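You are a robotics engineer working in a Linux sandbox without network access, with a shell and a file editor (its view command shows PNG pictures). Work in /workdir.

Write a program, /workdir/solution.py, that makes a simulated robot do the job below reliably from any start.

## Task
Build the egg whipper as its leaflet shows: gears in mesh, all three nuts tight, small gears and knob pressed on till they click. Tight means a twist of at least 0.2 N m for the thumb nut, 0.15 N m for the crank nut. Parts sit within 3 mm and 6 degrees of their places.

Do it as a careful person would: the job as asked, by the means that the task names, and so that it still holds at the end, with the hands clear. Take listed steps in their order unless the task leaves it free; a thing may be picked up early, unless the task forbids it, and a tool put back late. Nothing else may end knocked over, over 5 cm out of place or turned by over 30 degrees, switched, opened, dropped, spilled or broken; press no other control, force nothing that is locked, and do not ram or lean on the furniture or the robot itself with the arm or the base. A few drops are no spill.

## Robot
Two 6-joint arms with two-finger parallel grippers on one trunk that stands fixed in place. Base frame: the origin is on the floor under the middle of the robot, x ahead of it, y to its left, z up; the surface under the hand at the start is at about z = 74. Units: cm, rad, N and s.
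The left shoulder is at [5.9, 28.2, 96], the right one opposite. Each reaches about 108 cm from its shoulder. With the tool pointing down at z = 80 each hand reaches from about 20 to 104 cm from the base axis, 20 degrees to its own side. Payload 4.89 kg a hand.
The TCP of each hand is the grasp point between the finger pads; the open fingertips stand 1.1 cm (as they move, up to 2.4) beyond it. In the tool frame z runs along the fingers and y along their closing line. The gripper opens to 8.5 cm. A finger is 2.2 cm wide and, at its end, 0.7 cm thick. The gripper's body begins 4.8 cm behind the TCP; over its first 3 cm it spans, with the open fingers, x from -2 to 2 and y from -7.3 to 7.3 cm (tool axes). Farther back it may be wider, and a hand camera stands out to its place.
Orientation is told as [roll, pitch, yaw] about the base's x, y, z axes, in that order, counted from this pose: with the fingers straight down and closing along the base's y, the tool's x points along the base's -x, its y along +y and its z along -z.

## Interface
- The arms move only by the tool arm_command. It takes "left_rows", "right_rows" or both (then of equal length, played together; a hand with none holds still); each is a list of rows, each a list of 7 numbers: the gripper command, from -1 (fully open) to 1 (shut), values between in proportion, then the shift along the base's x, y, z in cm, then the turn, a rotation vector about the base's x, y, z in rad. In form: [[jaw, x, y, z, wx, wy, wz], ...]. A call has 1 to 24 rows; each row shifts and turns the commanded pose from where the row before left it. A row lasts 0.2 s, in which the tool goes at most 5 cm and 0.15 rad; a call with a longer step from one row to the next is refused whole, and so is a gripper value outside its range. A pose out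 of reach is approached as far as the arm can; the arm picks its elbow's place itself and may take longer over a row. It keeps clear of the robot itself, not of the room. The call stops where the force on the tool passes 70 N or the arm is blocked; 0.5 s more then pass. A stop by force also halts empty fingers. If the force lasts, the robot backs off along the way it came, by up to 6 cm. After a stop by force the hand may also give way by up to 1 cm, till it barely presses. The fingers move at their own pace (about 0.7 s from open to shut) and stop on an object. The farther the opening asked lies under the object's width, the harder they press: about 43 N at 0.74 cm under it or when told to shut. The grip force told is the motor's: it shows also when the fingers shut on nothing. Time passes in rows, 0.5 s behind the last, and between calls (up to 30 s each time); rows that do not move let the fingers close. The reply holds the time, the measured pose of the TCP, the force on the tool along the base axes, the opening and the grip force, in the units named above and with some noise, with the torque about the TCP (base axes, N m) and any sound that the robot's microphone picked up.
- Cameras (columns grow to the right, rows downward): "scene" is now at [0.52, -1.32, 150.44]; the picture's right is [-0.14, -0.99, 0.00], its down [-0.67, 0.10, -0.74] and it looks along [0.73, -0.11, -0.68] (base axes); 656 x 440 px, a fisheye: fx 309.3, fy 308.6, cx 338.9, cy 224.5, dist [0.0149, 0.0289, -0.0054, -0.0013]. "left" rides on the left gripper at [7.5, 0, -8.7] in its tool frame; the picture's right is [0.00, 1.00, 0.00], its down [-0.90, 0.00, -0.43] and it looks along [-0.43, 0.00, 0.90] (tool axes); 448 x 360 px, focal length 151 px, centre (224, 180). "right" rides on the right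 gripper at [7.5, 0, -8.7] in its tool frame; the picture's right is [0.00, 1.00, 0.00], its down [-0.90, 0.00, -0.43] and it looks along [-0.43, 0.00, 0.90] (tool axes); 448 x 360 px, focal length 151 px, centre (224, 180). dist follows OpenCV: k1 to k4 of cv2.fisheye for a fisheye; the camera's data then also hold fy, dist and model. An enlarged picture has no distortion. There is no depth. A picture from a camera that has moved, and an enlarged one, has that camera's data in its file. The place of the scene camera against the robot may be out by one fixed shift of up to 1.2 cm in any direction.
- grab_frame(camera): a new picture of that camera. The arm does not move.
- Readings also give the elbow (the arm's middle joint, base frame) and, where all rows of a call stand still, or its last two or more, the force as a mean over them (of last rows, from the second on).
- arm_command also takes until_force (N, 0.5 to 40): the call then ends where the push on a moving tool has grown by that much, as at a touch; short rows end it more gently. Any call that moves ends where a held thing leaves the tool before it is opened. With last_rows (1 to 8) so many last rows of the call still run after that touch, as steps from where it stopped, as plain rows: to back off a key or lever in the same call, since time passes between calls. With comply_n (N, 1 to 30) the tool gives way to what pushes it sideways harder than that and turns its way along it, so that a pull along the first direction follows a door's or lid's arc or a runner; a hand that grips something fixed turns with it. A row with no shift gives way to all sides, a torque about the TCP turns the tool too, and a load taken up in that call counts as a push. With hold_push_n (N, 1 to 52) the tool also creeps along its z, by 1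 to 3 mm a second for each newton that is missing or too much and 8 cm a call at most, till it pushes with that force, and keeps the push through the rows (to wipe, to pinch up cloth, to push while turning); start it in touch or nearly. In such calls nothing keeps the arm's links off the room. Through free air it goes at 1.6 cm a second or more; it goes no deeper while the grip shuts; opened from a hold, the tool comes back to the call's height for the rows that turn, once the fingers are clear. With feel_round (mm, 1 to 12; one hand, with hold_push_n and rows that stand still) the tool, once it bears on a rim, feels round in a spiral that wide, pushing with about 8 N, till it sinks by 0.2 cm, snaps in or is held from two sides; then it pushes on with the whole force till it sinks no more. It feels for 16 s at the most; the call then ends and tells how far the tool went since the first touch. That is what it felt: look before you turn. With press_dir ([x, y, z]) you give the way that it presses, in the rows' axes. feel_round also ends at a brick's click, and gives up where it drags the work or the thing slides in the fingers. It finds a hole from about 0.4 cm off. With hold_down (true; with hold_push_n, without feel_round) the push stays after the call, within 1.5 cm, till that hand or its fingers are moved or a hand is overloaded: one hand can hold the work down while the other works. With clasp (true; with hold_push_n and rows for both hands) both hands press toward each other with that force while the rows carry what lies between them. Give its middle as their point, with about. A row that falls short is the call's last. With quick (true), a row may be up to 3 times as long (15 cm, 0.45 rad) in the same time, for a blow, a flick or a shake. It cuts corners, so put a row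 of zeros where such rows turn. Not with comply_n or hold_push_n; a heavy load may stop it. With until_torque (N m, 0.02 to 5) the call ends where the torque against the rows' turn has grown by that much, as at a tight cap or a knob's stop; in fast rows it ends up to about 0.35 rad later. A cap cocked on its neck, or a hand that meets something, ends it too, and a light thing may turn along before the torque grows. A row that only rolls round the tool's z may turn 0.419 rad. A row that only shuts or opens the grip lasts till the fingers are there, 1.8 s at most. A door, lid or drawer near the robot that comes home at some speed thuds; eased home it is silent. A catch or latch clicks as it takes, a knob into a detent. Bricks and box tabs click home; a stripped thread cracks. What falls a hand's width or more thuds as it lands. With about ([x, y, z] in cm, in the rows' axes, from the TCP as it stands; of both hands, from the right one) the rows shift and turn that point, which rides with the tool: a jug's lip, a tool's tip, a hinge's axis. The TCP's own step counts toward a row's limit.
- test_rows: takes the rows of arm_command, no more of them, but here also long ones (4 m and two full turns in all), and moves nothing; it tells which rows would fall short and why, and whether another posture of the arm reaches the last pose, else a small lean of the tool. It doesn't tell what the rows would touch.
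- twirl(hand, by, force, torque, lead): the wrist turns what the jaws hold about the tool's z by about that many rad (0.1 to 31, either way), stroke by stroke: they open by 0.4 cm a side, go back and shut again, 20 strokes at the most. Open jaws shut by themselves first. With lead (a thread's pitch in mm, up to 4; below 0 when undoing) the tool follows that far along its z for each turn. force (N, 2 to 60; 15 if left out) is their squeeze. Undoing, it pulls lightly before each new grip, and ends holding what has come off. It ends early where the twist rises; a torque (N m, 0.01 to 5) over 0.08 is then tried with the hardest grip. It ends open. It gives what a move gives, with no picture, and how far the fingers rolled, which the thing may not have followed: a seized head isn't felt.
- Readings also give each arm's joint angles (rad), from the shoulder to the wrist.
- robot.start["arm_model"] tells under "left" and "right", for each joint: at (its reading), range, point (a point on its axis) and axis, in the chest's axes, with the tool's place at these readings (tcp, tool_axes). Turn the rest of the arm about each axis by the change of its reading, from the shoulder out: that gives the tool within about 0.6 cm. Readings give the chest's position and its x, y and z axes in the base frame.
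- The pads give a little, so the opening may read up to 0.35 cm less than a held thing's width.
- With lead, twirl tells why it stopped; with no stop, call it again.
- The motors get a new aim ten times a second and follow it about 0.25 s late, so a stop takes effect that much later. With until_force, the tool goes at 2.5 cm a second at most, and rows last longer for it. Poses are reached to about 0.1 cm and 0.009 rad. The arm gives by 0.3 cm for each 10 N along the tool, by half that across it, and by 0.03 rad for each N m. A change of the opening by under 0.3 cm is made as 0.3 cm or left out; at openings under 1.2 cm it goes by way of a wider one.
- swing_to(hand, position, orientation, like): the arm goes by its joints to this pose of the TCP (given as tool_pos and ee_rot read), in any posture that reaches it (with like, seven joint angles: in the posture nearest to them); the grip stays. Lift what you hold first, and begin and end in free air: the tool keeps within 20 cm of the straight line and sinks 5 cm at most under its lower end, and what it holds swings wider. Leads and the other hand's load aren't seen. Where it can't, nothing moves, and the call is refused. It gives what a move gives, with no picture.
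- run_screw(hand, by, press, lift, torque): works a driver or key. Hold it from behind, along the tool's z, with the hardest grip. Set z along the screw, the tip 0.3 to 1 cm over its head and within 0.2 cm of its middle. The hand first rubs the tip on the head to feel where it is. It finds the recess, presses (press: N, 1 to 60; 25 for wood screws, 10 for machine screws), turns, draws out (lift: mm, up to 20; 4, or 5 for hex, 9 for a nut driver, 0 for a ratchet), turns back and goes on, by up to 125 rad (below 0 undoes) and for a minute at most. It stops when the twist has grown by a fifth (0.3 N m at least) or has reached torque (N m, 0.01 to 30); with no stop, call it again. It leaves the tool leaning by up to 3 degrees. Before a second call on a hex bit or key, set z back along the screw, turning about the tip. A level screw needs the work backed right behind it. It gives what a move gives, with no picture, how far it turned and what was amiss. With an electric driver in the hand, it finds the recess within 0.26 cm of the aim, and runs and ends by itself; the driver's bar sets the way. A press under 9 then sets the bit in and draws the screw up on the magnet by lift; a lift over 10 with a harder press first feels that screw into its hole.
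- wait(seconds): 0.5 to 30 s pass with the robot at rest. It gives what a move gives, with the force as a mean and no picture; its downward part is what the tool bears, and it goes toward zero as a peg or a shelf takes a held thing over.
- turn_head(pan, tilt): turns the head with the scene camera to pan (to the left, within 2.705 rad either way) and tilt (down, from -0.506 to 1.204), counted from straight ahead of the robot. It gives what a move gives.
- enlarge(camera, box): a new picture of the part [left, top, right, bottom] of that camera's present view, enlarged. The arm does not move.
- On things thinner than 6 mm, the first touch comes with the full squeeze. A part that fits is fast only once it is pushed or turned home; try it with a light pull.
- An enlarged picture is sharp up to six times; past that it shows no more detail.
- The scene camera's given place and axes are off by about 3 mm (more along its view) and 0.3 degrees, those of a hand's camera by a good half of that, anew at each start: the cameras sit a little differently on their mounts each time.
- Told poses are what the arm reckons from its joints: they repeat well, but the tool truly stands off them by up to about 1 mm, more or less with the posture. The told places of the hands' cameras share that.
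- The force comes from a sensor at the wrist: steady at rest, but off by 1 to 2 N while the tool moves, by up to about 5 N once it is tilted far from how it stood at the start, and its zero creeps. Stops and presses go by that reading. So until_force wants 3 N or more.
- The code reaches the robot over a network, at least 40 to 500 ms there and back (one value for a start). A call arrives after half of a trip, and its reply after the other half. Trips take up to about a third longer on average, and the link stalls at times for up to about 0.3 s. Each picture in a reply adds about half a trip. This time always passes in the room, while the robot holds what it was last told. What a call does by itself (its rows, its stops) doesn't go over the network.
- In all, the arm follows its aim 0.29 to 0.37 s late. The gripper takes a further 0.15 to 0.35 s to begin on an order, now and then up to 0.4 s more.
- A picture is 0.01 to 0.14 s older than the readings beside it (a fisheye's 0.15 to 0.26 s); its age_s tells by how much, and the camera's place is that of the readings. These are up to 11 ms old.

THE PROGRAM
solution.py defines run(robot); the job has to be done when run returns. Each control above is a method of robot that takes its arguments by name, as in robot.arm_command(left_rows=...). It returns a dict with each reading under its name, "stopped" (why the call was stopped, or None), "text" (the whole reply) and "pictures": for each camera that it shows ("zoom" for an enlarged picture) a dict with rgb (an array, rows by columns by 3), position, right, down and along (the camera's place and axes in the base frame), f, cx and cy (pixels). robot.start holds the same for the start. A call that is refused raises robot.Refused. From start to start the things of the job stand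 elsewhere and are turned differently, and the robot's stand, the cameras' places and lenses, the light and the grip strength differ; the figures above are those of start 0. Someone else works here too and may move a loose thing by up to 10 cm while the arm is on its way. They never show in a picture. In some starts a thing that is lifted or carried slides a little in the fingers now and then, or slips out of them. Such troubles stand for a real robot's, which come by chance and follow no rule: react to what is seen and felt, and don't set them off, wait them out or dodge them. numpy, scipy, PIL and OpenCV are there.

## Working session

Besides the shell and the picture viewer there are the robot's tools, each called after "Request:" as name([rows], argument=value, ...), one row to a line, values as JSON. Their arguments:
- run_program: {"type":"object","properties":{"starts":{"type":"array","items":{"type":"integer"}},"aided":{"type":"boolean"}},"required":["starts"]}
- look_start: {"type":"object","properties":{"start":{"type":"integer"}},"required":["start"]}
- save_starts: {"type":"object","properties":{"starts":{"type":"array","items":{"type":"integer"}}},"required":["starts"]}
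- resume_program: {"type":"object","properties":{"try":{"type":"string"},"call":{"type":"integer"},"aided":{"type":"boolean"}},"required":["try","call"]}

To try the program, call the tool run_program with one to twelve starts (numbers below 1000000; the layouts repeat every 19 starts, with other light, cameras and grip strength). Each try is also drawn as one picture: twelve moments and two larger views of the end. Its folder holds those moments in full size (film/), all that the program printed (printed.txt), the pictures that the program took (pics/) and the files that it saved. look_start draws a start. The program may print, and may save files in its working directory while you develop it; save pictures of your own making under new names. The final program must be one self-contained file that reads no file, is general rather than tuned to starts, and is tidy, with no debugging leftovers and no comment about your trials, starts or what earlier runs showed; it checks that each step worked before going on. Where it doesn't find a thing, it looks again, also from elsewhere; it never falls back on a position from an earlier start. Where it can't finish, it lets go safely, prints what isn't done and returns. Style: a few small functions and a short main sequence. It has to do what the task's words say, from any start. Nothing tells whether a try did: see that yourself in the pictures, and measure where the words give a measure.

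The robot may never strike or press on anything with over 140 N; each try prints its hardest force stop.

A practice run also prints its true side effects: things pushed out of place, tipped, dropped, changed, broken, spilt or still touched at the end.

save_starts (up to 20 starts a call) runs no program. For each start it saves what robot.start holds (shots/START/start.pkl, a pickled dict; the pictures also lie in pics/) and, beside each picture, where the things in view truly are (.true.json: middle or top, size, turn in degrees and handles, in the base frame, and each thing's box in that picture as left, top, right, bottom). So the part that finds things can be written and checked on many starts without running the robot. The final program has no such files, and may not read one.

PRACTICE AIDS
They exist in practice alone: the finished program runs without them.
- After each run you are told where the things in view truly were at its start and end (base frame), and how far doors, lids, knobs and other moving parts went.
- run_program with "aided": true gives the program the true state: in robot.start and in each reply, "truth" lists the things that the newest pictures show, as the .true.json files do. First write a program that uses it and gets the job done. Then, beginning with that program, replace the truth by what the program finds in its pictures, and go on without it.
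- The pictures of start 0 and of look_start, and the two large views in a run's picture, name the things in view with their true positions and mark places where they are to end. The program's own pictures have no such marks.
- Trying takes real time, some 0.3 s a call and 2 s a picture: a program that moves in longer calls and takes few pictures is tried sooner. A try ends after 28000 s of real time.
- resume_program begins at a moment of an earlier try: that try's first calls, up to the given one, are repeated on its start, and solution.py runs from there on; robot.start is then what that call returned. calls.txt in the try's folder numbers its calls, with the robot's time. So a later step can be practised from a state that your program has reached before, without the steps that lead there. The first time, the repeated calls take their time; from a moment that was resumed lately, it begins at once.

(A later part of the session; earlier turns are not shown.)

```bash
cd /workdir && cat src/00_head.py src/10_geometry.py src/20_parts.py
```

```text
"""Build the egg whipper as its leaflet shows.

The parts are found in the head camera's picture. A hand camera then measures each part, first
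where it lies and again in the fingers, and measures the place where it is to go. Every seat,
click and twist is checked before the next step. Lengths are in cm, poses are 4 x 4 matrices.
"""
import itertools
from contextlib import suppress
from dataclasses import dataclass, field, replace

import cv2
import numpy as np
from numpy import array, pi
from numpy.linalg import inv, norm
from scipy.spatial.transform import Rotation

TABLE = 74.0
UP = array([0.0, 0.0, 1.0])


class Trouble(Exception):
    """A step did not work."""


class NoWay(Trouble):
    """An arm cannot get to where it is wanted."""
# ---------------------------------------------------------------- geometry

def unit(v):
    return v / (norm(v, axis=-1, keepdims=True) + 1e-9)


def wrap(angle, period=2 * pi):
    return (angle + period / 2) % period - period / 2


def pose(place=(0, 0, 0), turn=(0, 0, 0)):
    """One pose or many, from places and rotation vectors."""
    place, turn = np.broadcast_arrays(array(place, float), array(turn, float))
    out = np.zeros(place.shape[:-1] + (4, 4))
    out[..., :3, :3] = Rotation.from_rotvec(turn.reshape(-1, 3).copy()).as_matrix().reshape(place.shape + (3,))
    out[..., :3, 3], out[..., 3, 3] = place, 1
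    return out


def spin(yaw):
    return pose(turn=np.multiply.outer(yaw, UP))


def shift(x=0, y=0, z=0):
    return pose((x, y, z))


def turned(frame, vectors):
    return vectors @ np.swapaxes(frame[..., :3, :3], -1, -2)


def moved(frame, points):
    return turned(frame, points) + frame[..., None, :3, 3]


def turn_of(frame):
    return Rotation.from_matrix(frame[..., :3, :3]).as_rotvec()


def yaw_of(frame):
    return np.arctan2(frame[..., 1, 0] - frame[..., 0, 1], frame[..., 0, 0] + frame[..., 1, 1])


def nudged(frame, change):
    """The pose shifted by change[:3] and turned about its own origin by change[3:]."""
    out = pose(turn=change[..., 3:]) @ frame
    out[..., :3, 3] = frame[:3, 3] + change[..., :3]
    return out


def grid(*axes):
    return np.stack(np.meshgrid(*axes, indexing="ij"), -1).reshape(-1, len(axes))


def block(half_x, half_y, bottom, top, x=0.0, y=0.0, corner=0.0):
    """An upright box with rounded corners."""
    return [x, y, half_x, half_y, corner, bottom, top]


def drum(radius, bottom, top, x=0.0, y=0.0):
    return block(radius, radius, bottom, top, x, y, radius)


def distance(points, blocks):
    """Signed distance from points to the nearest of the blocks."""
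    x, y, half_x, half_y, corner, bottom, top = array(blocks, "f4").T
    points = points.astype("f4")
    dx = abs(points[..., :1] - x) - half_x + corner
    dy = abs(points[..., 1:2] - y) - half_y + corner
    flat = np.hypot(dx.clip(0), dy.clip(0)) + np.maximum(dx, dy).clip(max=0) - corner
    tall = np.maximum(bottom - points[..., 2:], points[..., 2:] - top)
    return (np.hypot(flat.clip(0), tall.clip(0)) + np.maximum(flat, tall).clip(max=0)).min(-1)


# An edge is a row: point (3), direction (3), the side from which it shows (3), and, for the
# outline of a round flank, how far it stands off the point as seen from the camera (1).

def ring(radius, z, x=0.0, y=0.0, side=0, count=36, lid=0):
    angle = np.arange(count) * 2 * pi / count
    out = np.c_[np.cos(angle), np.sin(angle), 0 * angle]
    return np.c_[radius * out + [x, y, z], np.cross(UP, out), side * out + lid * UP, 0 * angle]


def line(start, end, count, side=0):
    start, end = array(start, float), array(end, float)
    along, share = unit(end - start), (np.arange(count)[:, None] + 0.5) / count
    return np.c_[start + share * (end - start), np.tile([*along, *(side * np.cross(along, UP)), 0], (count, 1))]


def flank(radius, bottom, top_radius, top, x=0.0, y=0.0, count=5):
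    axis = line((x, y, bottom), (x, y, top), count)[:, :9]
    radii = np.linspace(radius, top_radius, 2 * count + 1)[1::2]
    return np.r_[np.c_[axis, radii], np.c_[axis, -radii]]


def lathed(*corners):
    """All the edges of a round body, from the radius and height of each corner of its outline."""
    flanks = [flank(*low, *high, count=int(2 + 2 * (high[1] - low[1]))) for low, high in zip(corners, corners[1:]) if high[1] > low[1]]
    return np.vstack(flanks + [ring(radius, z, count=int(20 + 10 * radius)) for radius, z in corners])


def frame_edges(half_x, half_y, z, x=0.0, y=0.0, corner=0.0, side=0, counts=(12, 8)):
    """The outline of a rounded rectangle."""
    rows = []
    for quarter in range(4):
        a, b = (half_y, half_x) if quarter % 2 else (half_x, half_y)
        piece = [line((corner - a, -b, z), (a - corner, -b, z), counts[quarter % 2], side)]
        if corner:
            piece.append(ring(corner, z, a - corner, b - corner, side, 16)[1:4])
        rows.append(placed(shift(x, y) @ spin(quarter * pi / 2), np.vstack(piece)))
    return np.vstack(rows)


def teeth(count, root, tip, z):
    tooth = np.r_[line((root, -0.2, z), (tip - 0.3, -0.19, z), 2), line((root, 0.2, z), (tip - 0.3, 0.19, z), 2),
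                  line((tip, -0.1, z), (tip, 0.1, z), 1)]
    return np.vstack(placed(spin(np.arange(count) * 2 * pi / count), tooth))


def placed(frame, edges):
    stand_off = np.broadcast_to(edges[:, 9:], frame.shape[:-2] + (len(edges), 1))
    return np.concatenate([moved(frame, edges[:, :3]), turned(frame, edges[:, 3:6]),
                           turned(frame, edges[:, 6:9]), stand_off], -1)
# ---------------------------------------------------------------- the parts

ACROSS = (0, pi)
STEEP = (0, -0.3, 0.3, -0.55, 0.55, -0.68, 0.68, -0.85, 0.85, -1.07, 1.07)


@dataclass
class Grip:
    """How the fingers take a thing, in its own frame."""
    point: tuple                 # the middle between the pads
    width: float
    below: float                 # how far the fingertips reach below that point
    yaws: tuple = tuple(np.arange(24) * pi / 12)
    pitches: tuple = (0, -0.2, 0.2, -0.35, 0.35, -0.5, 0.5)
    lean: float = 0.0            # the slope of the faces that the pads lie on
    asides: tuple = (0.45,)      # how far off the pads' middle line the point may lie, toward their lower edge


@dataclass(eq=False)
class Kind:
    """What a sort of thing looks like, in its own frame: z up, the origin in its underside."""
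    name: str
    blocks: list                 # its solid body
    edges: list
    spots: dict                  # colour name: points that show this colour
    period: float = 0.0          # the range of turns about z that look different; 0 if round
    rests: list = field(default_factory=lambda: [shift()])
    lean: float = 0.0            # how far it may lean where it lies
    step: float = 0.0            # how finely the table is searched for it; by its size if 0
    grip: Grip = None

    def __post_init__(self):
        self.edges = np.vstack(self.edges)
        self.spots = {colour: np.vstack(rows)[:, :3] for colour, rows in self.spots.items()}
        self.height = max(b[6] for b in self.blocks)
        self.radius = max(np.hypot(abs(b[0]) + b[2] - b[4], abs(b[1]) + b[3] - b[4]) + b[4] for b in self.blocks)
        self.step = self.step or np.clip(self.radius / 10, 0.3, 2.0)
        self.middle = next(iter(self.spots.values())).mean(0)
        self.span = norm(self.edges[:, :3] - self.middle, axis=1).max()


POSTS = [(-8.2, 0.0), (8.2, 0.0)]
BEATER_HOLES = [(-2.1, -2.0), (2.1, -2.0)]
SHAFT, FUNNEL_HOLE, CRANK_PIN = (-3.55, 3.41), (3.5, 3.0), (5.55, 0.0)

BASE = Kind(
    "base",
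    [block(10.5, 7.2, 0, 1.6, corner=3), *(drum(0.8, 1.6, 9.2, *at) for at in POSTS),
     *(drum(0.4, 9.2, 14.4, *at) for at in POSTS)],
    [frame_edges(10.52, 7.22, 1.32, corner=3), ring(6.06, 2.28), ring(5.79, 2.28),
     frame_edges(3, 0.6, 1.38, y=-7.82, counts=(8, 2))[:10],
     *(rows for at in POSTS for rows in (ring(0.3, 14.4, *at, count=20), ring(0.4, 14.3, *at, count=20), ring(0.8, 9.2, *at, count=16),
                                         flank(0.4, 9.6, 0.4, 12.8, *at), flank(0.8, 3, 0.8, 9, *at)))],
    {"red": [frame_edges(9.7, 6.5, 1.6, corner=3, counts=(3, 1))[::2], ring(3, 1.6, count=4)],
     "orange": [line((-3, -8.0, 1.38), (3, -8.0, 1.38), 4)]}, 2 * pi)
BOWL = Kind(
    "bowl", [drum(5.5, 0, 0.2), *(drum(0.7, 0, 7.5, *at) for at in ring(5.7, 0, count=20)[:, :2])],
    [ring(6.31, 7.66, count=60), ring(6.17, 7.66, count=60), ring(5.43, 0.35, count=30)],
    {"glass": [ring(3.5, 0.3, count=8), ring(6.18, 7.55, count=12)]},
    grip=Grip((0, 6.0, 6.6), 0.3, 1.0, pitches=(0,), lean=-0.09))
DECK = Kind(
    "deck",
    [block(9.7, 6.6, 0, 0.5, corner=3), block(3, 0.27, 0.5, 2.5, y=-6.13), drum(0.45, 0.5, 2.1, *SHAFT)],
    [frame_edges(9.7, 6.6, 0.5, corner=3), ring(0.85, 0.5, *FUNNEL_HOLE, count=20),
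     frame_edges(3, 0.27, 2.5, y=-6.13, counts=(6, 1)), *(ring(0.455, 0.5, *at, count=16) for at in POSTS),
     *(ring(1.54, 0.5, *at, count=24) for at in BEATER_HOLES)],
    {"white": [frame_edges(8.9, 5.2, 0.5, corner=2, counts=(3, 2))[::2], ring(0.8, 0.5, y=2, count=2)],
     "orange": [line((-3, -6.13, 2.3), (3, -6.13, 2.3), 3)]}, 2 * pi,
    [shift(z=0.7)], lean=0.1, grip=Grip((0, -6.13, 1.7), 0.54, 0.9, ACROSS, (0,)))
BRIDGE = Kind(
    "bridge", [block(9.7, 2.87, 0, 0.8, y=1.865, corner=1.2)],
    [frame_edges(9.7, 2.87, 0.8, y=1.865, corner=1.2, counts=(16, 5)), ring(0.925, 0.8, *SHAFT, count=24),
     ring(0.85, 0.8, *FUNNEL_HOLE, count=24), *(ring(0.5, 0.8, *at, count=20) for at in POSTS)],
    {"slate": [frame_edges(9.0, 2.2, 0.8, y=1.865, counts=(5, 1))]}, 2 * pi, [shift(z=1.0)], lean=0.05,
    grip=Grip((0, 1.865, 0.5), 5.74, 1.0, ACROSS, (0,)))
BEATER = Kind(
    "beater", [drum(1.2, 0, 5.9), drum(1.48, 5.9, 6.5), drum(1.78, 6.5, 7.3), drum(0.39, 7.3, 8.5)],
    [ring(1.78, 7.3, count=48), ring(1.78, 6.5, side=1), ring(0.29, 8.55, count=12), flank(0.39, 7.4, 0.39, 8.3, count=3)],
    {"ivory": [ring(1.2, 7.3, count=8)]}, rests=[shift(), shift(z=0.8)], grip=Grip((0, 0, 7.0), 3.56, 0.38))
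SMALL_GEAR = Kind(
    "small gear", [drum(2.3, 0, 0.5), drum(1.62, 0, 1.0), drum(0.87, 1.0, 1.6)],
    [ring(0.87, 1.6), ring(0.42, 1.6, count=24), teeth(12, 1.75, 2.38, 0.6)],
    {"blue": [ring(1.3, 1.0, count=8)]}, pi / 6, grip=Grip((0, 0, 1.4), 1.74, 0.3, pitches=(0, -0.2, 0.2, -0.3, 0.3)))
LARGE_GEAR = Kind(
    "large gear", [drum(3.7, 0, 0.8), drum(3.03, 0, 1.6), drum(1.1, 1.6, 2.2), drum(0.8, 2.2, 7.0),
                   drum(0.5, 7.0, 7.9), drum(0.3, 7.9, 9.07)],
    [ring(3.02, 1.7, count=40), ring(0.7, 7.04, count=20), flank(0.8, 2.5, 0.8, 6.8, count=8),
     ring(0.2, 9.08, count=24), ring(0.3, 8.98, side=-1, lid=0.2, count=24), flank(0.3, 8.1, 0.3, 8.9, count=3),
     teeth(20, 3.15, 3.78, 1.0)],
    {"orange": [ring(2.2, 1.6, count=10)]}, pi / 10, grip=Grip((0, 0, 5.8), 1.6, 1.2))
SQUARE_END = np.vstack([frame_edges(0.45, 0.45, z, side=side, counts=(6, 6)) for z, side in ((7.04, 1), (7.8, 0))])
SLEEVE = Kind(
    "sleeve", [drum(0.88, 0, 2.7)],
    [ring(0.88, 2.7), ring(0.45, 2.7, count=24), flank(0.9, 0.2, 0.9, 2.5), ring(0.88, 0, side=1, count=20)],
    {"grey": [ring(0.66, 2.7, count=4), line((0, 0, 0.2), (0, 0, 1.6), 3)]}, grip=Grip((0, 0, 2.1), 1.8, 0.8))
THUMB_NUT = Kind(
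    "thumb nut", [drum(1.37, 0.45, 1.5), drum(0.9, 0, 0.45)],
    [ring(1.36, 1.5), ring(0.42, 1.5, count=24), ring(1.37, 0.48, side=1, count=24)],
    {"brass": [ring(0.9, 1.5, count=6)], "dark": [ring(0.1, 1.4, count=2)]}, grip=Grip((0, 0, 1.0), 2.76, 0.6))
CRANK = Kind(
    "crank", [block(3.72, 0.98, 0, 1.0, x=2.72), drum(0.4, 1.0, 2.45, *CRANK_PIN)],
    [frame_edges(3.72, 0.98, 1.0, x=2.72, counts=(12, 5)), frame_edges(0.49, 0.49, 1.0, counts=(5, 5)),
     ring(0.27, 2.45, *CRANK_PIN, count=16), flank(0.4, 1.1, 0.4, 2.3, *CRANK_PIN, count=3)],
    {"silver": [line((0.8, 0, 1), (5, 0, 1), 5)]}, 2 * pi, grip=Grip((2.4, 0, 0.7), 1.96, 0.5, ACROSS))
CRANK_NUT = Kind(
    "crank nut", [drum(1.21, 0.44, 1.16), drum(0.8, 0, 1.56)],
    [ring(1.21, 1.16, side=-1), ring(1.22, 0.44, side=1), flank(1.22, 0.5, 1.22, 1.1, count=2), ring(0.8, 1.56, count=16)],
    {"black": [ring(0.7, 1.2, count=6)]}, grip=Grip((0, 0, 0.85), 2.44, 0.6))
KNOB = Kind(
    "knob", [drum(1.14, 0, 3.0), drum(0.7, 3.0, 3.25)],
    [flank(1.15, 0.1, 1.15, 1.45), flank(1.16, 1.6, 1.3, 2.36, count=4), flank(1.3, 2.4, 1.15, 2.98, count=4),
     flank(1.1, 3.03, 0.62, 3.28, count=3), ring(1.15, 0, side=1, count=28), ring(1.15, 0, lid=-1, count=20),
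     ring(1.15, 1.55, side=1, count=16), ring(1.3, 2.38, side=-1, lid=0.2, count=24), ring(1.14, 3.0, side=1, count=16),
     ring(1.14, 3.0, lid=1, count=12), ring(0.42, 0, lid=-1, count=12)],
    {"brown": [line((0, 0, 0.2), (0, 0, 3.2), 5)]}, rests=[pose((-1.7, 0, 1.15), (0, pi / 2 - 0.06, 0)), shift()], step=0.4,
    grip=Grip((0, 0, 2.3), 2.6, 1.9, pitches=STEEP))
FUNNEL = Kind(
    "funnel", [drum(0.7, 0, 4.4), drum(1.6, 4.9, 5.5), drum(2.68, 5.6, 6.68)],
    [ring(2.7, 6.68, count=48), ring(2.43, 6.68, count=48), ring(2.66, 5.6, side=1), flank(0.7, 0.1, 0.7, 3.0)],
    {"green": [ring(1.7, 6.3, count=8)]}, rests=[shift(), shift(z=2.8)], grip=Grip((0, 0, 6.2), 5.4, 1.1))
STRAINER = Kind(
    "strainer", [drum(2.69, 0.9, 1.83), drum(2.2, 0, 0.9)],
    [ring(2.71, 1.83, count=48), ring(2.43, 1.83, count=48), ring(2.68, 0.89, side=1)],
    {"yellow": [ring(2.57, 1.8, count=8), ring(0.6, 1.0, count=3)]}, grip=Grip((0, 0, 1.5), 5.4, 0.52))

LEAFLET = Kind(
    "leaflet", [block(7.9 - 0.6 * step, 21, 0, 2.2 * step + 1.3, x=7.7 + 0.6 * step) for step in range(12)],
    [line((0, -21, 0.2), (0, 21, 0.2), 16), line((14.5, -21, 26.5), (14.5, 21, 26.5), 16),
     *(line((0, y, 0.2), (14.5, y, 26.5), 12) for y in (-21, 21))],
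    {"paper": [*(line((1, y, 2), (14, y, 25.6), 4) for y in (-19.5, 0, 19.5)), line((0.5, -20, 1), (0.5, 20, 1), 6)],
     "wood": [line((-1.2, -20, 0), (-1.2, 20, 0), 8)]}, pi / 3)
RACK = Kind(
    "rack", [block(10.15, 2.5, 6.3, 7.3), *(block(0.6, 2.2, 0, 6.3, x) for x in (-9.15, 9.15)),
             *(block(0.8, 4.1, 0, 0.9, x) for x in (-9.15, 9.15))],
    [frame_edges(10.15, 2.5, 7.3, counts=(10, 4)), ring(1.68, 7.3, -5.85, count=12), ring(1.68, 7.3, count=12),
     ring(1.02, 7.3, 6.3, count=10), *(frame_edges(0.8, 4.1, 0.6, x, counts=(1, 3)) for x in (-9.15, 9.15))],
    {"wood": [frame_edges(9.5, 2.1, 7.3, counts=(3, 1))],
     "brown": [line((x, -2, 0.5), (x, -2, 4), 3) for x in (-9.15, 9.15)]
     + [line((x, 2, 0.5), (x, 2, 4), 3) for x in (-9.15, 9.15)]}, pi / 3, [spin(-pi / 2), spin(pi / 2)], step=0.7)
EGGS = list(itertools.product((-5.9, 0, 5.9), (-2.93, 2.93)))
EGG_TRAY = Kind(
    "egg tray", [block(9.6, 6.4, 0, 2.6), block(8.2, 5.2, 2.6, 7.0, corner=2.2)],
    [rows for at in EGGS for rows in (flank(1.8, 3.4, 2.2, 4.4, *at, count=2), flank(2.2, 4.4, 1.8, 5.8, *at, count=2),
                                      ring(2.0, 5.3, *at, side=-1, count=10))],
    {"paper": [ring(1.2, 5.0, *at, count=3) for at in EGGS]}, pi)

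WOOD = (0.22, -0.29)
# Lowest and highest brightness, red over green and blue over green: logarithms, taken against the table.
COLOURS = {
    "red": [(-0.7, 0.2, 0.1), (0.1, 0.8, 0.3)], "orange": [(-0.6, 0.12, -0.55), (0.15, 0.5, 0.03)],
    "yellow": [(-0.9, -0.2, -1.1), (0.4, 0.15, -0.25)], "green": [(-1.2, -0.75, -0.35), (-0.3, -0.42, -0.05)],
    "blue": [(-0.9, -0.7, 0.48), (0.0, -0.33, 0.8)], "brown": [(-0.9, 0.04, -0.3), (-0.15, 0.22, -0.04)],
    "white": [(0.2, -0.25, 0.18), (0.7, -0.14, 0.3)], "silver": [(-0.2, -0.25, 0.2), (0.7, -0.13, 0.34)],
    "grey": [(-0.7, -0.25, 0.19), (0.2, -0.12, 0.32)], "slate": [(-0.85, -0.24, 0.2), (-0.3, -0.13, 0.33)],
    "black": [(-1.7, -0.24, 0.2), (-0.5, -0.13, 0.33)], "glass": [(-0.1, -0.22, 0.1), (0.5, -0.08, 0.28)],
    "ivory": [(-0.3, -0.25, 0.16), (0.7, -0.12, 0.3)],
    "bare": [(-0.15, -0.04, -0.05), (0.2, 0.04, 0.06)],
    "brass": [(-0.9, -0.22, -1.1), (0.6, 0.15, 0.15)], "dark": [(-3.0, -0.4, -1.2), (-0.6, 0.5, 0.4)],
    "paper": [(-0.6, -0.22, 0.15), (0.5, -0.08, 0.3)], "wood": [(-0.8, -0.05, -0.1), (0.3, 0.1, 0.08)]}

PLATES = [BRIDGE, DECK, BASE]


def tumbled(kind, edges, radius, z, *tilts):
    """The kind as it looks from all sides, also resting at these tilts, and gripped where it has this radius."""
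    edges, rests = np.vstack(edges), [pose(turn=(0, tilt, 0)) @ shift(z=-z) for tilt in tilts]
    return replace(kind, edges=edges, spots={next(iter(kind.spots)): ring(0.6 * radius, z, count=8)},
                   rests=kind.rests + [shift(z=-moved(rest, edges[:, :3])[:, 2].min()) @ rest for rest in rests],
                   grip=Grip((0, 0, z), 2 * radius, 1.3, tuple(np.arange(12) * pi / 6), STEEP, asides=(0.45, -0.45)))


# What a part is looked for as, once it has been dropped.
TUMBLED = {kind.name: kind for kind in (
    replace(DECK, lean=0.2), replace(BRIDGE, lean=0.2),
    tumbled(BEATER, [lathed((1.2, 5.3), (1.48, 5.85), (1.48, 6.5), (1.78, 6.5), (1.78, 7.3), (0.39, 7.3), (0.39, 8.4)),
                     flank(0.22, 4.0, 0.22, 5.2, count=3)], 1.78, 6.9, 1.47),
    tumbled(SMALL_GEAR, [lathed((0.45, 0), (1.62, 0), (1.62, 1.0), (0.87, 1.0), (0.87, 1.6), (0.42, 1.6)),
                         teeth(12, 1.75, 2.38, 0.25)], 2.36, 0.25, 1.25, pi),
    tumbled(SLEEVE, [lathed((0.45, 0), (0.88, 0), (0.88, 2.7), (0.45, 2.7))], 0.9, 1.35, pi / 2),
    tumbled(THUMB_NUT, [lathed((0.5, 0), (0.78, 0), (0.78, 0.45), (1.35, 0.45), (1.36, 1.5), (0.42, 1.5))], 1.38, 0.9, pi / 2, pi),
    tumbled(CRANK_NUT, [lathed((0.38, 0), (0.7, 0), (0.7, 0.44), (1.21, 0.44), (1.21, 1.16), (0.8, 1.56))], 1.22, 0.8, pi / 2, pi),
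    tumbled(FUNNEL, [lathed((0.45, 0.1), (0.7, 0.5), (0.72, 4.25), (2.68, 5.55), (2.7, 6.68), (2.43, 6.68))], 2.7, 6.15, 1.2, pi),
    tumbled(STRAINER, [lathed((1.5, 0), (2.38, 0.89), (2.68, 0.89), (2.71, 1.83), (2.43, 1.83))], 2.7, 1.3, pi / 2, pi))}

SEARCH_ORDER = [RACK, BEATER, BEATER, BASE, DECK, BRIDGE, LARGE_GEAR, SMALL_GEAR, SMALL_GEAR, FUNNEL, BOWL, LEAFLET, EGG_TRAY,
                STRAINER, CRANK, THUMB_NUT, THUMB_NUT, SLEEVE, SLEEVE, CRANK_NUT, KNOB]
UPRIGHT = {kind.name: kind for kind in SEARCH_ORDER}
LEAST_SCORE = {LARGE_GEAR: 0.2, BEATER: 0.65, CRANK: 0.5, THUMB_NUT: 0.6, SLEEVE: 0.5, CRANK_NUT: 0.55, RACK: 0.2}
```

```bash
cd /workdir && cat src/30_vision.py src/40_arm.py
```

```text
# ---------------------------------------------------------------- vision

class View:
    """A pinhole picture with its camera; for a hand's camera also the tool's pose and the camera's true seat."""

    def __init__(self, picture, tool=shift(), mount=shift(), gripper=()):
        self.rgb = cv2.GaussianBlur(picture["rgb"].astype("f4"), (0, 0), 0.8)
        self.tool, self.gripper = tool, [(gripper, tool)] if gripper else []
        correction = tool @ mount @ inv(tool)
        self.eye = moved(correction, array([picture["position"]]))[0].astype("f4")
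        self.axes = unit(turned(correction, array([picture["right"], picture["down"], picture["along"]]))).astype("f4")
        self.focal, self.centre = float(picture["f"]), array([picture["cx"], picture["cy"]], "f4") - 0.5
        self.open = np.ones(self.rgb.shape[:2], "f4")
        self.cache = {}

    def project(self, points):
        seen = (points - self.eye) @ self.axes.T
        return self.centre + self.focal * seen[..., :2] / seen[..., 2:].clip(0.5)

    def shows(self, pixels):
        return (pixels > 3).all(-1) & (pixels < array(self.rgb.shape[1::-1]) - 4).all(-1)

    def scale(self, point):
        """Pixels to the centimetre at this point."""
        return self.focal / max((point - self.eye) @ self.axes[2], 1.0)

    def outline(self, edges):
        """Where edges lie in the picture, their normals there, and whether they face the camera."""
        back = unit(self.eye - edges[..., :3])
        aside = np.cross(edges[..., 3:6], back)
        points = edges[..., :3] + edges[..., 9:] * unit(aside)
        pixels = self.project(points)
        along = unit(self.project(points + 0.02 * edges[..., 3:6]) - pixels)
        faces = ((edges[..., 6:9] * back).sum(-1) >= 0) & (norm(aside, axis=-1) > 0.2)
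        return pixels, along[..., ::-1] * array([-1, 1], "f4"), faces & self.shows(pixels)

    def likeness(self, colour):
        """How like this colour each pixel is, from 0 to 1."""
        if "tint" not in self.cache:
            self.cache["tint"] = against_table(self)
        if colour not in self.cache:
            low, high = array(COLOURS[colour], "f4")
            off = (self.cache["tint"] - self.cache["tint"].clip(low, high)) / array([0.15, 0.06, 0.06], "f4")
            self.cache[colour] = np.exp(-0.5 * (off * off).sum(2)) * self.open
        return self.cache[colour]

    def cover(self, blocks, frame):
        """Rule out the part of the picture where a known body shows."""
        for x, y, half_x, half_y, corner, bottom, top in blocks:
            rims = [frame_edges(half_x + 0.4, half_y + 0.4, z, x, y, corner + 0.4)[:, :3] for z in (bottom, top)]
            hull = cv2.convexHull(self.project(moved(frame, np.vstack(rims))).clip(-9999, 9999).astype("i4"))
            cv2.fillConvexPoly(self.open, hull, 0)
        self.cache = {key: value for key, value in self.cache.items() if key not in COLOURS}

    def grain(self, blur):
        """How strong an edge is at each pixel, and its direction as a doubled angle."""
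        blur = 2.0 ** round(np.log2(max(blur, 1)))
        if "grain" not in self.cache:
            dx, dy = cv2.Sobel(self.rgb, -1, 1, 0), cv2.Sobel(self.rgb, -1, 0, 1)
            xx, yy, xy = (dx * dx).sum(2), (dy * dy).sum(2), (dx * dy).sum(2)
            faint = (0.3 * self.rgb.mean(2) + 12) ** 2
            self.cache["grain"] = np.dstack([xx - yy, 2 * xy]) / (xx + yy + faint)[..., None]
        if blur not in self.cache:
            self.cache[blur] = cv2.GaussianBlur(self.cache["grain"], (0, 0), blur) * float(np.hypot(1, blur / 2))
        return self.cache[blur]


def sample(image, pixels):
    flat = pixels.reshape(-1, 2).astype("f4")
    padded = np.r_[flat, np.zeros((-len(flat) % 1024, 2), "f4")].reshape(-1, 1024, 2)
    values = cv2.remap(image, padded, None, cv2.INTER_LINEAR)
    return values.reshape(-1, *image.shape[2:])[:len(flat)].reshape(pixels.shape[:-1] + image.shape[2:])


def mosaic(pictures, focal=1200.0):
    """One evenly exposed picture from overlapping enlargements of the same view."""
    corners = array([(array([[0, 0], p["rgb"].shape[1::-1]]) - [p["cx"], p["cy"]]) * focal / p["f"] for p in pictures])
    low = corners.min((0, 1))
    size = (corners.max((0, 1)) - low).astype(int)
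    canvas = np.zeros((size[1], size[0], 3), "f4")
    for picture, corner in zip(pictures, corners):
        zoom = focal / picture["f"]
        left, top = corner[0] - low + (zoom - 1) / 2
        solid = np.dstack([picture["rgb"] + 1.0, np.ones(picture["rgb"].shape[:2])]).astype("f4")
        layer = cv2.warpAffine(solid, array([[zoom, 0, left], [0, zoom, top]]), tuple(size))
        new, old = layer[..., 3] > 0.999, canvas[..., 0] > 0
        gain = np.median(canvas[new & old] / layer[new & old, :3], 0) if (new & old).any() else 1
        canvas[new & ~old] = gain * layer[new & ~old, :3]
    return dict(pictures[0], rgb=canvas, f=focal, cx=-low[0], cy=-low[1])


def tint(rgb):
    light = np.log(rgb + 8)
    return np.stack([light.mean(-1), light[..., 0] - light[..., 1], light[..., 2] - light[..., 1]], -1)


def against_table(view):
    """Each pixel's tint less that of the bare table around it."""
    tints = tint(view.rgb)
    small = cv2.resize(tints, None, fx=1 / 8, fy=1 / 8, interpolation=cv2.INTER_AREA)
    table = np.median(small[norm(small[..., 1:] - WOOD, axis=2) < 0.13], 0)
    bare = ((abs(small - table) < (0.7, 0.1, 0.12)).all(2) * 1.0)[..., None]
    blur = 0.4 * view.focal / (view.eye[2] - TABLE)
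    near = cv2.GaussianBlur(np.dstack([bare * small, bare]), (0, 0), blur)
    ground = (near[..., :3] + 0.01 * table) / (near[..., 3:] + 0.01)
    return tints - cv2.resize(ground.astype("f4"), tints.shape[1::-1])


def colour_score(view, kind, frame, places):
    """How well the picture's colours bear out the pose when it is shifted by each of the places."""
    def shown(colour, points):
        return sample(view.likeness(colour), view.project((points + places[..., None, :]).astype("f4")))

    (colour, spots), *others = kind.spots.items()
    around = moved(frame, kind.middle[None]) + ring(kind.span + 2.0, 0, count=8)[:, :3]
    score = shown(colour, moved(frame, spots)).mean(-1)
    if colour not in ("wood", "brass"):
        score = score * (1.3 - shown(colour, around).mean(-1)).clip(max=1)
    if colour == "brown":
        score = score * (0.5 + 0.5 * shown("bare", around * [1, 1, 0] + TABLE * UP).mean(-1))
    for colour, spots in others:
        score = score * (0.5 + 0.5 * shown(colour, moved(frame, spots)).mean(-1))
    return score


def agreement(grain, normal):
    return grain[..., 0] * (normal[..., 0] ** 2 - normal[..., 1] ** 2) + grain[..., 1] * 2 * normal.prod(-1)


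def edge_score(view, edges, poses, step):
    """How well the picture's edges bear out each of the poses, if these lie about a step apart."""
    pixels, normal, shown = view.outline(placed(poses.astype("f4"), edges.astype("f4")))
    agree = agreement(sample(view.grain(0.5 * step * view.scale(poses[0, :3, 3])), pixels), normal)
    return (agree * shown * sample(view.open, pixels)).sum(-1) / np.maximum(shown.sum(-1), 0.5 * len(edges))


def thinned(rows, count):
    return rows[np.unique(np.linspace(0, len(rows) - 1, count).astype(int))]


def climb(rate, spread, size, draws=120, finest=0.06):
    """The best-rated small change of a pose, with its rating; spread says how far to look in each of six ways."""
    dice, change = np.random.default_rng(0), np.zeros(6)
    while True:
        step = max(spread[:3].max(), 0.6 * size * spread[3:].max()) / 2
        changes = change + np.r_[np.zeros((1, 6)), dice.uniform(-1, 1, (draws, 6)) * spread]
        rates = rate(changes, step)
        change, spread = changes[rates.argmax()], 0.6 * spread
        if step < finest:
            return rates.max(), change


def table_extent(view):
    """The lowest and highest x and y of the wooden top that the arms can work on."""
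    xs, ys = np.arange(27, 130, 0.5), np.arange(-58, 70, 0.5)
    wood = sample(view.likeness("wood"), view.project(grid(xs, ys, [TABLE]))).reshape(len(xs), -1) > 0.5
    far = xs[np.argmax((wood[:, ys < 44].mean(1) < 0.2) & (xs > 98) | (xs == xs[-1]))]
    return array([[xs[0], ys[0]], [far, ys[wood[xs < far].mean(0) > 0.65].max()]])


def distinct(rated, count, apart):
    """The best of the rated poses, leaving out those that nearly repeat a better one."""
    rates, poses = array([rate for rate, _ in rated]), array([frame for _, frame in rated])
    kept = []
    while len(kept) < count and (rates > 0).any():
        best = rates.argmax()
        kept.append(rated[best])
        rates[(norm(poses[:, :3, 3] - poses[best, :3, 3], axis=1) < apart)
              & (norm(poses[:, :3, :3] - poses[best, :3, :3], axis=(1, 2)) < 1.0)] = 0
    return kept


def candidates(view, kind, area, count=6, rests=None):
    """Where on the table things of this kind seem to lie: (score, pose), the likeliest first."""
    step, size = kind.step, kind.span
    places = grid(*(np.arange(low, high, step) for low, high in area.T), [TABLE])
    places = places[view.shows(view.project(places + kind.middle * UP))]
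    seeds = []
    for rest in rests or kind.rests:
        period = kind.period if abs(rest[2, 2]) > 0.7 else 2 * pi
        yaws = np.arange(-period / 2, period / 2, 1.5 * step / size) if period else [0.0]
        for frame in spin(yaws) @ rest:
            colours = colour_score(view, kind, frame, places)
            best = np.argsort(-colours)[:max(2500, 40000 // len(yaws))]
            best = best[colours[best] > 0.3]
            if len(best):
                poses = pose(places[best]) @ frame
                rates = colours[best] * (0.15 + edge_score(view, thinned(kind.edges, 48), poses, step))
                seeds += [(rates[i], poses[i]) for i in np.argsort(-rates)[:400]]
    edges = thinned(kind.edges, 100)

    def improved(frame, spread, *effort):
        def rate(changes, step):
            poses = nudged(frame, changes)
            return colour_score(view, kind, poses, np.zeros(3)) * (0.15 + edge_score(view, edges, poses, step))

        score, change = climb(rate, spread, size, *effort)
        return score, nudged(frame, change)

    spread = array([step, step, 8 * kind.lean, kind.lean, kind.lean, step / size])
    seeds = [improved(frame, spread, 24, step / 4) for _, frame in distinct(seeds, 6 * count, 2.5 * step)]
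    return distinct([improved(frame, spread / 2) for _, frame in distinct(seeds, count, 2.5 * step)], count, 2.5 * step)


def in_sight(eyes, points, bodies):
    """Whether the points can be seen from the eyes past the bodies, which are (blocks, pose) pairs."""
    back = eyes[..., None, :] - points
    starts, free = points + 0.25 * unit(back), np.ones(back.shape[:-1], bool)
    for blocks, frame in bodies:
        start, way = moved(inv(frame), starts), turned(inv(frame), 0.9 * back) + 1e-9
        for one in blocks:
            enter, leave = np.sort((array(one[5:]) - start[..., 2:]) / way[..., 2:]).clip(0, 1).T
            nearest = (((one[:2] - start[..., :2]) * way[..., :2]).sum(-1) / (way[..., :2] ** 2).sum(-1)).T
            shares = [enter + part * (leave - enter) for part in (0.15, 0.5, 0.85)] + [nearest.clip(enter, leave)]
            inside = distance(start + array([share.T for share in shares])[..., None] * way, [one]).min(0)
            free &= inside > -0.02
    return free


def nearest_edges(view, pixels, normal, window):
    """For each pixel, how far along its normal the likeliest edge lies, and that edge's strength."""
    offsets = np.arange(-2 * window - 1.5, 2 * window + 1.6, 0.5)
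    across = pixels[:, None] + offsets[:, None] * normal[:, None]
    profile = sum(sample(view.rgb, across + k * normal[:, None, ::-1] * [1, -1]) for k in (-1.2, 0, 1.2)) / 3
    slope, offsets = norm(profile[:, 2:] - profile[:, :-2], axis=2), offsets[2:-2]
    before, peak, after = slope[:, :-2], slope[:, 1:-1], slope[:, 2:]
    merit = ((peak >= before) & (peak > after) & (peak > 2.5)) * np.sqrt(peak) * np.exp(-0.5 * (offsets / window) ** 2)
    best = np.arange(len(pixels)), merit.argmax(1)
    between = 0.25 * (before - after)[best] / np.minimum(before - 2 * peak + after, -1e-6)[best]
    return offsets[best[1]] + between.clip(-0.5, 0.5), peak[best] * (merit[best] > 0)


def fit(views, edges, where, x, spread, window=0.08):
    """Fit the numbers x so that edges[i] at the pose where(x, views[i]) lie on the edges in that view."""
    spread = np.maximum(spread, 1e-5)
    for shrink in (1, 0.7, 0.5, 0.4, 0.3, 0.3):
        slopes, gaps, weights, widths = [], [], [], []
        for view, rows in zip(views, edges):
            frames = array([where(x + change, view) for change in np.r_[[0 * x], 1e-3 * np.eye(len(x))]])
            pixels, normal, shown = view.outline(placed(frames, rows))
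            pixels, normal = pixels[:, shown[0]], normal[0, shown[0]]
            if len(normal):
                width = max(1.5, shrink * window * view.scale(moved(frames[0], rows[shown[0], :3]).mean(0)))
                gap, strength = nearest_edges(view, pixels[0], normal, width)
                slopes += list(((pixels[1:] - pixels[0]) * normal).sum(-1).T / 1e-3)
                gaps, weights, widths = [*gaps, *gap], [*weights, *(strength / 12).clip(max=1)], widths + [width] * len(gap)
        if len(gaps) < 12:
            break
        slopes, gaps, weights, widths, step = array(slopes), array(gaps), array(weights), array(widths), 0 * x
        for _ in range(6):
            trust = 0.3 * weights / (1 + ((gaps - slopes @ step) / (0.5 * widths)) ** 2) ** 2 * 1.5 / widths
            step = np.linalg.solve(slopes.T @ (slopes * trust[:, None]) + np.diag(spread ** -2),
                                   slopes.T @ (trust * gaps) - x / spread ** 2)
        x = x + step
    return x


def borne_out(view, edges, frame):
    """The share of the edges that the picture shows where the pose puts them."""
    pixels, normal, shown = view.outline(placed(frame, edges))
    if not shown.any():
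        return 0.0
    width = max(1.5, 0.06 * view.scale(moved(frame, edges[shown, :3]).mean(0)))
    pixels, normal = pixels[shown], normal[shown]
    gap, strength = nearest_edges(view, pixels, normal, width)
    runs_along = agreement(sample(view.grain(1), pixels + gap[:, None] * normal), normal) > 0.03
    return ((abs(gap) < width) & (strength > 0) & runs_along).sum() / max(shown.sum(), 12)


def visible(view, edges, frame, bodies):
    """Those of a thing's edges that neither the bodies nor the gripper hide in this view."""
    rows = placed(frame, edges)
    points = rows[:, :3] + 1.1 * rows[:, 9:] * unit(np.cross(rows[:, 3:6], view.eye - rows[:, :3]))
    return edges[in_sight(view.eye, points, bodies + view.gripper)]


def refine(views, kind, frame, spread, bodies, search=None, axes=shift(), above=-1.0):
    """A thing's exact pose, and how well the least favourable view bears it out.

    The given pose is trusted to the spread, which counts along and about the axes. The thing's
    edges above the given height are looked for as far off as the search.
    """
    def at(x):
        return nudged(frame, turned(axes, x.reshape(-1, 3)).reshape(x.shape))

    def seen(there):
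        return [visible(view, kind.edges[kind.edges[:, 2] > above], there, bodies + [(kind.blocks, there)]) for view in views]

    def rate(xs, step):
        return sum(edge_score(view, thinned(some, 150), at(xs), step) for view, some in zip(views, rows) if len(some))

    rows, spread = seen(frame), array(spread, float)
    if not any(len(some) for some in rows):
        return frame, 0.0
    _, x = climb(rate, spread if search is None else array(search, float), kind.span, 200, 0.03)
    rows = seen(at(x))
    x = fit(views, rows, lambda x, view: at(x), x, spread)
    return at(x), min(borne_out(view, some, at(x)) for view, some in zip(views, rows))
# ---------------------------------------------------------------- the arms

DOWN = pose(turn=(0, pi, 0))
CAMERA = array([7.5, 0.0, -8.66])
CAMERA_SEAT = pose(CAMERA, (0, -0.4447, 0)) @ spin(pi / 2)
WIDE_OPEN = 8.5


def fingertip(opening):
    """How far the fingertips stand beyond the TCP."""
    return np.interp(opening, [0, 1.2, 2.5, 4.2, 6.4, 8.5], [2.39, 2.43, 2.40, 2.22, 1.78, 1.08])


def finger_blocks(opening):
    tip, half = fingertip(opening), opening / 2
    links = min(4.0, 7.3 - half) / 2
    return [one for side in (-1, 1) for one in (
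        block(1.1, 0.42, tip - 3.7, tip, y=side * (half + 0.42)),
        block(1.6, 1.1, tip - 5.8, tip - 3.4, y=side * (half + 1.4)),
        block(2.0, links, tip - 8.0, tip - 5.6, y=side * (half + links)))]


def balls(blocks):
    """Balls that fill the blocks: rows of x, y, z, radius."""
    rows = []
    for x, y, half_x, half_y, corner, bottom, top in blocks:
        halves = array([half_x, half_y, (top - bottom) / 2])
        radius = min(halves.min(), 4.0) if corner == 0 else min(max(halves.min(), corner / 3), 4.0)
        inner = (halves - radius).clip(0)
        centres = grid(*(np.linspace(-h, h, int(np.ceil(1.3 * h / max(radius, 0.5))) + 1) for h in inner))
        rows.append(np.c_[centres + [x, y, (top + bottom) / 2], np.full(len(centres), radius)])
    return np.vstack(rows)


def gripper_balls(opening):
    return balls(finger_blocks(opening) + [
        block(2.0, 6.0 + 0.16 * opening, -10, -5.6), drum(3.9, -26, -8),
        block(3.0, 1.4, -11.5, -8.0, x=6.3), block(1.6, 2.0, -12, -8.2, x=-4.1)])


class Arm:
    """One arm with its gripper and camera."""

    def __init__(self, robot, side):
        self.robot, self.side, self.sign = robot, side, 1 if side == "left" else -1
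        self.shoulder = array([6.0, 42.0 * self.sign, 96.0])
        self.rest = shift(38, 53 * self.sign, 112) @ DOWN
        self.mount, self.jaw = None, -1.0
        self.load, self.hold = None, None    # the thing in the fingers, and its pose in the tool's frame
        self.source = None                   # where that thing was taken from
        self.drift = shift()                 # from the pose in the readings to the steadier one in the pictures
        self.sounds = []
        self.read(robot.start)
        self.aim = self.tool

    def read(self, reply):
        turn = Rotation.from_euler("xyz", reply[self.side + "_ee_rot"]).as_rotvec()
        self.tool = self.drift @ pose(reply[self.side + "_tool_pos"], turn) @ DOWN
        self.opening, self.force = reply[self.side + "_opening"], array(reply[self.side + "_contact_force"])
        self.moment = array(reply[self.side + "_moment"])
        self.sounds.append(reply.get("heard"))
        return reply

    def wrist(self, tools):
        """The wrist's middle, the axis across the arm's plane, and the axis of the fifth joint."""
        middle = tools[..., :3, 3] - 24.2 * tools[..., :3, 2]
        out = (middle - self.shoulder)[..., :2]
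        swing = np.arctan2(out[..., 1], out[..., 0]) + self.sign * np.arcsin(13.6 / norm(out, axis=-1).clip(14))
        across = spin(swing)[..., :3, 1]
        return middle, across, np.cross(tools[..., :3, 2], across)

    def roll(self, tools):
        """The last joint's angle."""
        fifth = self.wrist(tools)[2]
        return np.arctan2((tools[..., :3, 1] * fifth).sum(-1), -(tools[..., :3, 0] * fifth).sum(-1))

    def unrolled(self, tool):
        """The pose, turned about its own z until the last joint stands in the middle of its range."""
        return tool @ spin(-self.roll(tool))

    def reaches(self, tools):
        middle, across, fifth = self.wrist(tools)
        stretch = norm(middle - 10 * unit(fifth) + 13.6 * self.sign * across - self.shoulder, axis=-1)
        return (stretch < 80.7) & (stretch > 24) & (norm(fifth, axis=-1) > 0.4) & (abs(self.roll(tools)) < 2.9)

    def body(self, tools, opening):
        """Balls that stand for the gripper and the wrist: their centres and their radii."""
        hand = gripper_balls(opening)
        middle, across, fifth = self.wrist(tools)
        joints = [middle - back * unit(fifth) + aside * self.sign * across
                  for back, aside in ((-2, 0), (4, 0), (10, 0), (10, 7), (10, 14))]
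        return np.concatenate([moved(tools, hand[:, :3]), np.stack(joints, -2)], -2), np.r_[hand[:, 3], [5.0] * 5]

    def between(self, start, end, step=4.0):
        """Poses that lead to the end pose on a straight line, the last joint keeping within its range."""
        rolls = self.roll(array([start, end]))
        count = int(1 + norm((end - start)[:3, 3]) / step)
        while True:
            share = np.arange(count + 1) / count
            poses = start + share[:, None, None] * (end - start)
            z = poses[:, :3, 2] = unit(poses[:, :3, 2])
            back, roll = -unit(self.wrist(poses)[2]), (rolls[0] + share * (rolls[1] - rolls[0]))[:, None]
            poses[:, :3, 0] = np.cos(roll) * back + np.sin(roll) * np.cross(z, back)
            poses[:, :3, 1] = np.cross(z, poses[:, :3, 0])
            sharpest = norm(turn_of(poses[1:] @ inv(poses[:-1])), axis=1).max() / 0.14
            if sharpest < 1 or count > 200:
                return poses[1:]
            count = int(count * min(sharpest, 3)) + 1

    def follow(self, poses, **options):
        """Play the poses, one a row. Returns the reply; only a stop that the options ask for is no trouble."""
        for first in range(0, len(poses), 24):
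            path = np.r_[[self.aim], poses[first:first + 24]]
            rows = np.c_[np.full(len(path) - 1, self.jaw), np.diff(path[:, :3, 3], axis=0), turn_of(path[1:] @ inv(path[:-1]))]
            reply = self.read(self.robot.arm_command(**{self.side + "_rows": rows.tolist()}, **options))
            self.aim = self.tool if reply["stopped"] or "hold_push_n" in options or "comply_n" in options else path[-1]
            if reply["stopped"]:
                if not options:
                    raise Trouble(f"the {self.side} arm stopped: {reply['stopped']}")
                break
        return reply

    def slide(self, way, step=2.0, **options):
        count = int(1 + norm(way) / step)
        return self.follow(pose(np.outer(np.arange(1, count + 1) / count, way)) @ self.aim, **options)

    def move(self, goal, step=4.0, **options):
        return self.follow(self.between(self.aim, goal, step), **options)

    def lift(self, height, step=2.0, **options):
        return self.slide(height * UP, step, **options)

    def open_to(self, opening):
        self.jaw = float(np.clip(1 - 2 * opening / WIDE_OPEN, -1, 1))
        return self.follow([self.aim])

    def twirl(self, angle, **options):
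        reply = self.read(self.robot.twirl(hand=self.side, by=float(angle), **options))
        self.aim, self.jaw = self.tool, 1 - 2 * self.opening / WIDE_OPEN
        return reply

    def holds(self):
        """Whether the fingers stand as far apart as their load is wide."""
        width = self.load.kind.grip.width if self.load else np.inf
        return abs(self.opening - width + 0.1) < 0.45 and self.opening > 0.3 * width

    def look(self, point, radius):
        """An enlarged picture of what lies within the radius of the point."""
        seen = moved(inv(self.tool @ CAMERA_SEAT), point[None])[0]
        middle = (array([224, 180]) + 151.3 * seen[:2] / max(seen[2], 1)).clip(20, [428, 340])
        half = max(30, 160 * radius / max(seen[2], 1)) * array([1.24, 1])
        box = np.r_[middle - half, middle + half].clip(0, [448, 360, 448, 360])
        picture = self.robot.enlarge(camera=self.side, box=[int(edge) for edge in box])["pictures"]["zoom"]
        axes = Rotation.from_matrix(np.c_[picture["right"], picture["down"], picture["along"]])
        tool = pose(picture["position"], axes.as_rotvec()) @ inv(CAMERA_SEAT)
        self.drift = pose((tool - self.tool)[:3, 3]) @ self.drift
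        self.aim = self.tool = tool
        return View(picture, tool, shift() if self.mount is None else self.mount, finger_blocks(self.opening))
```

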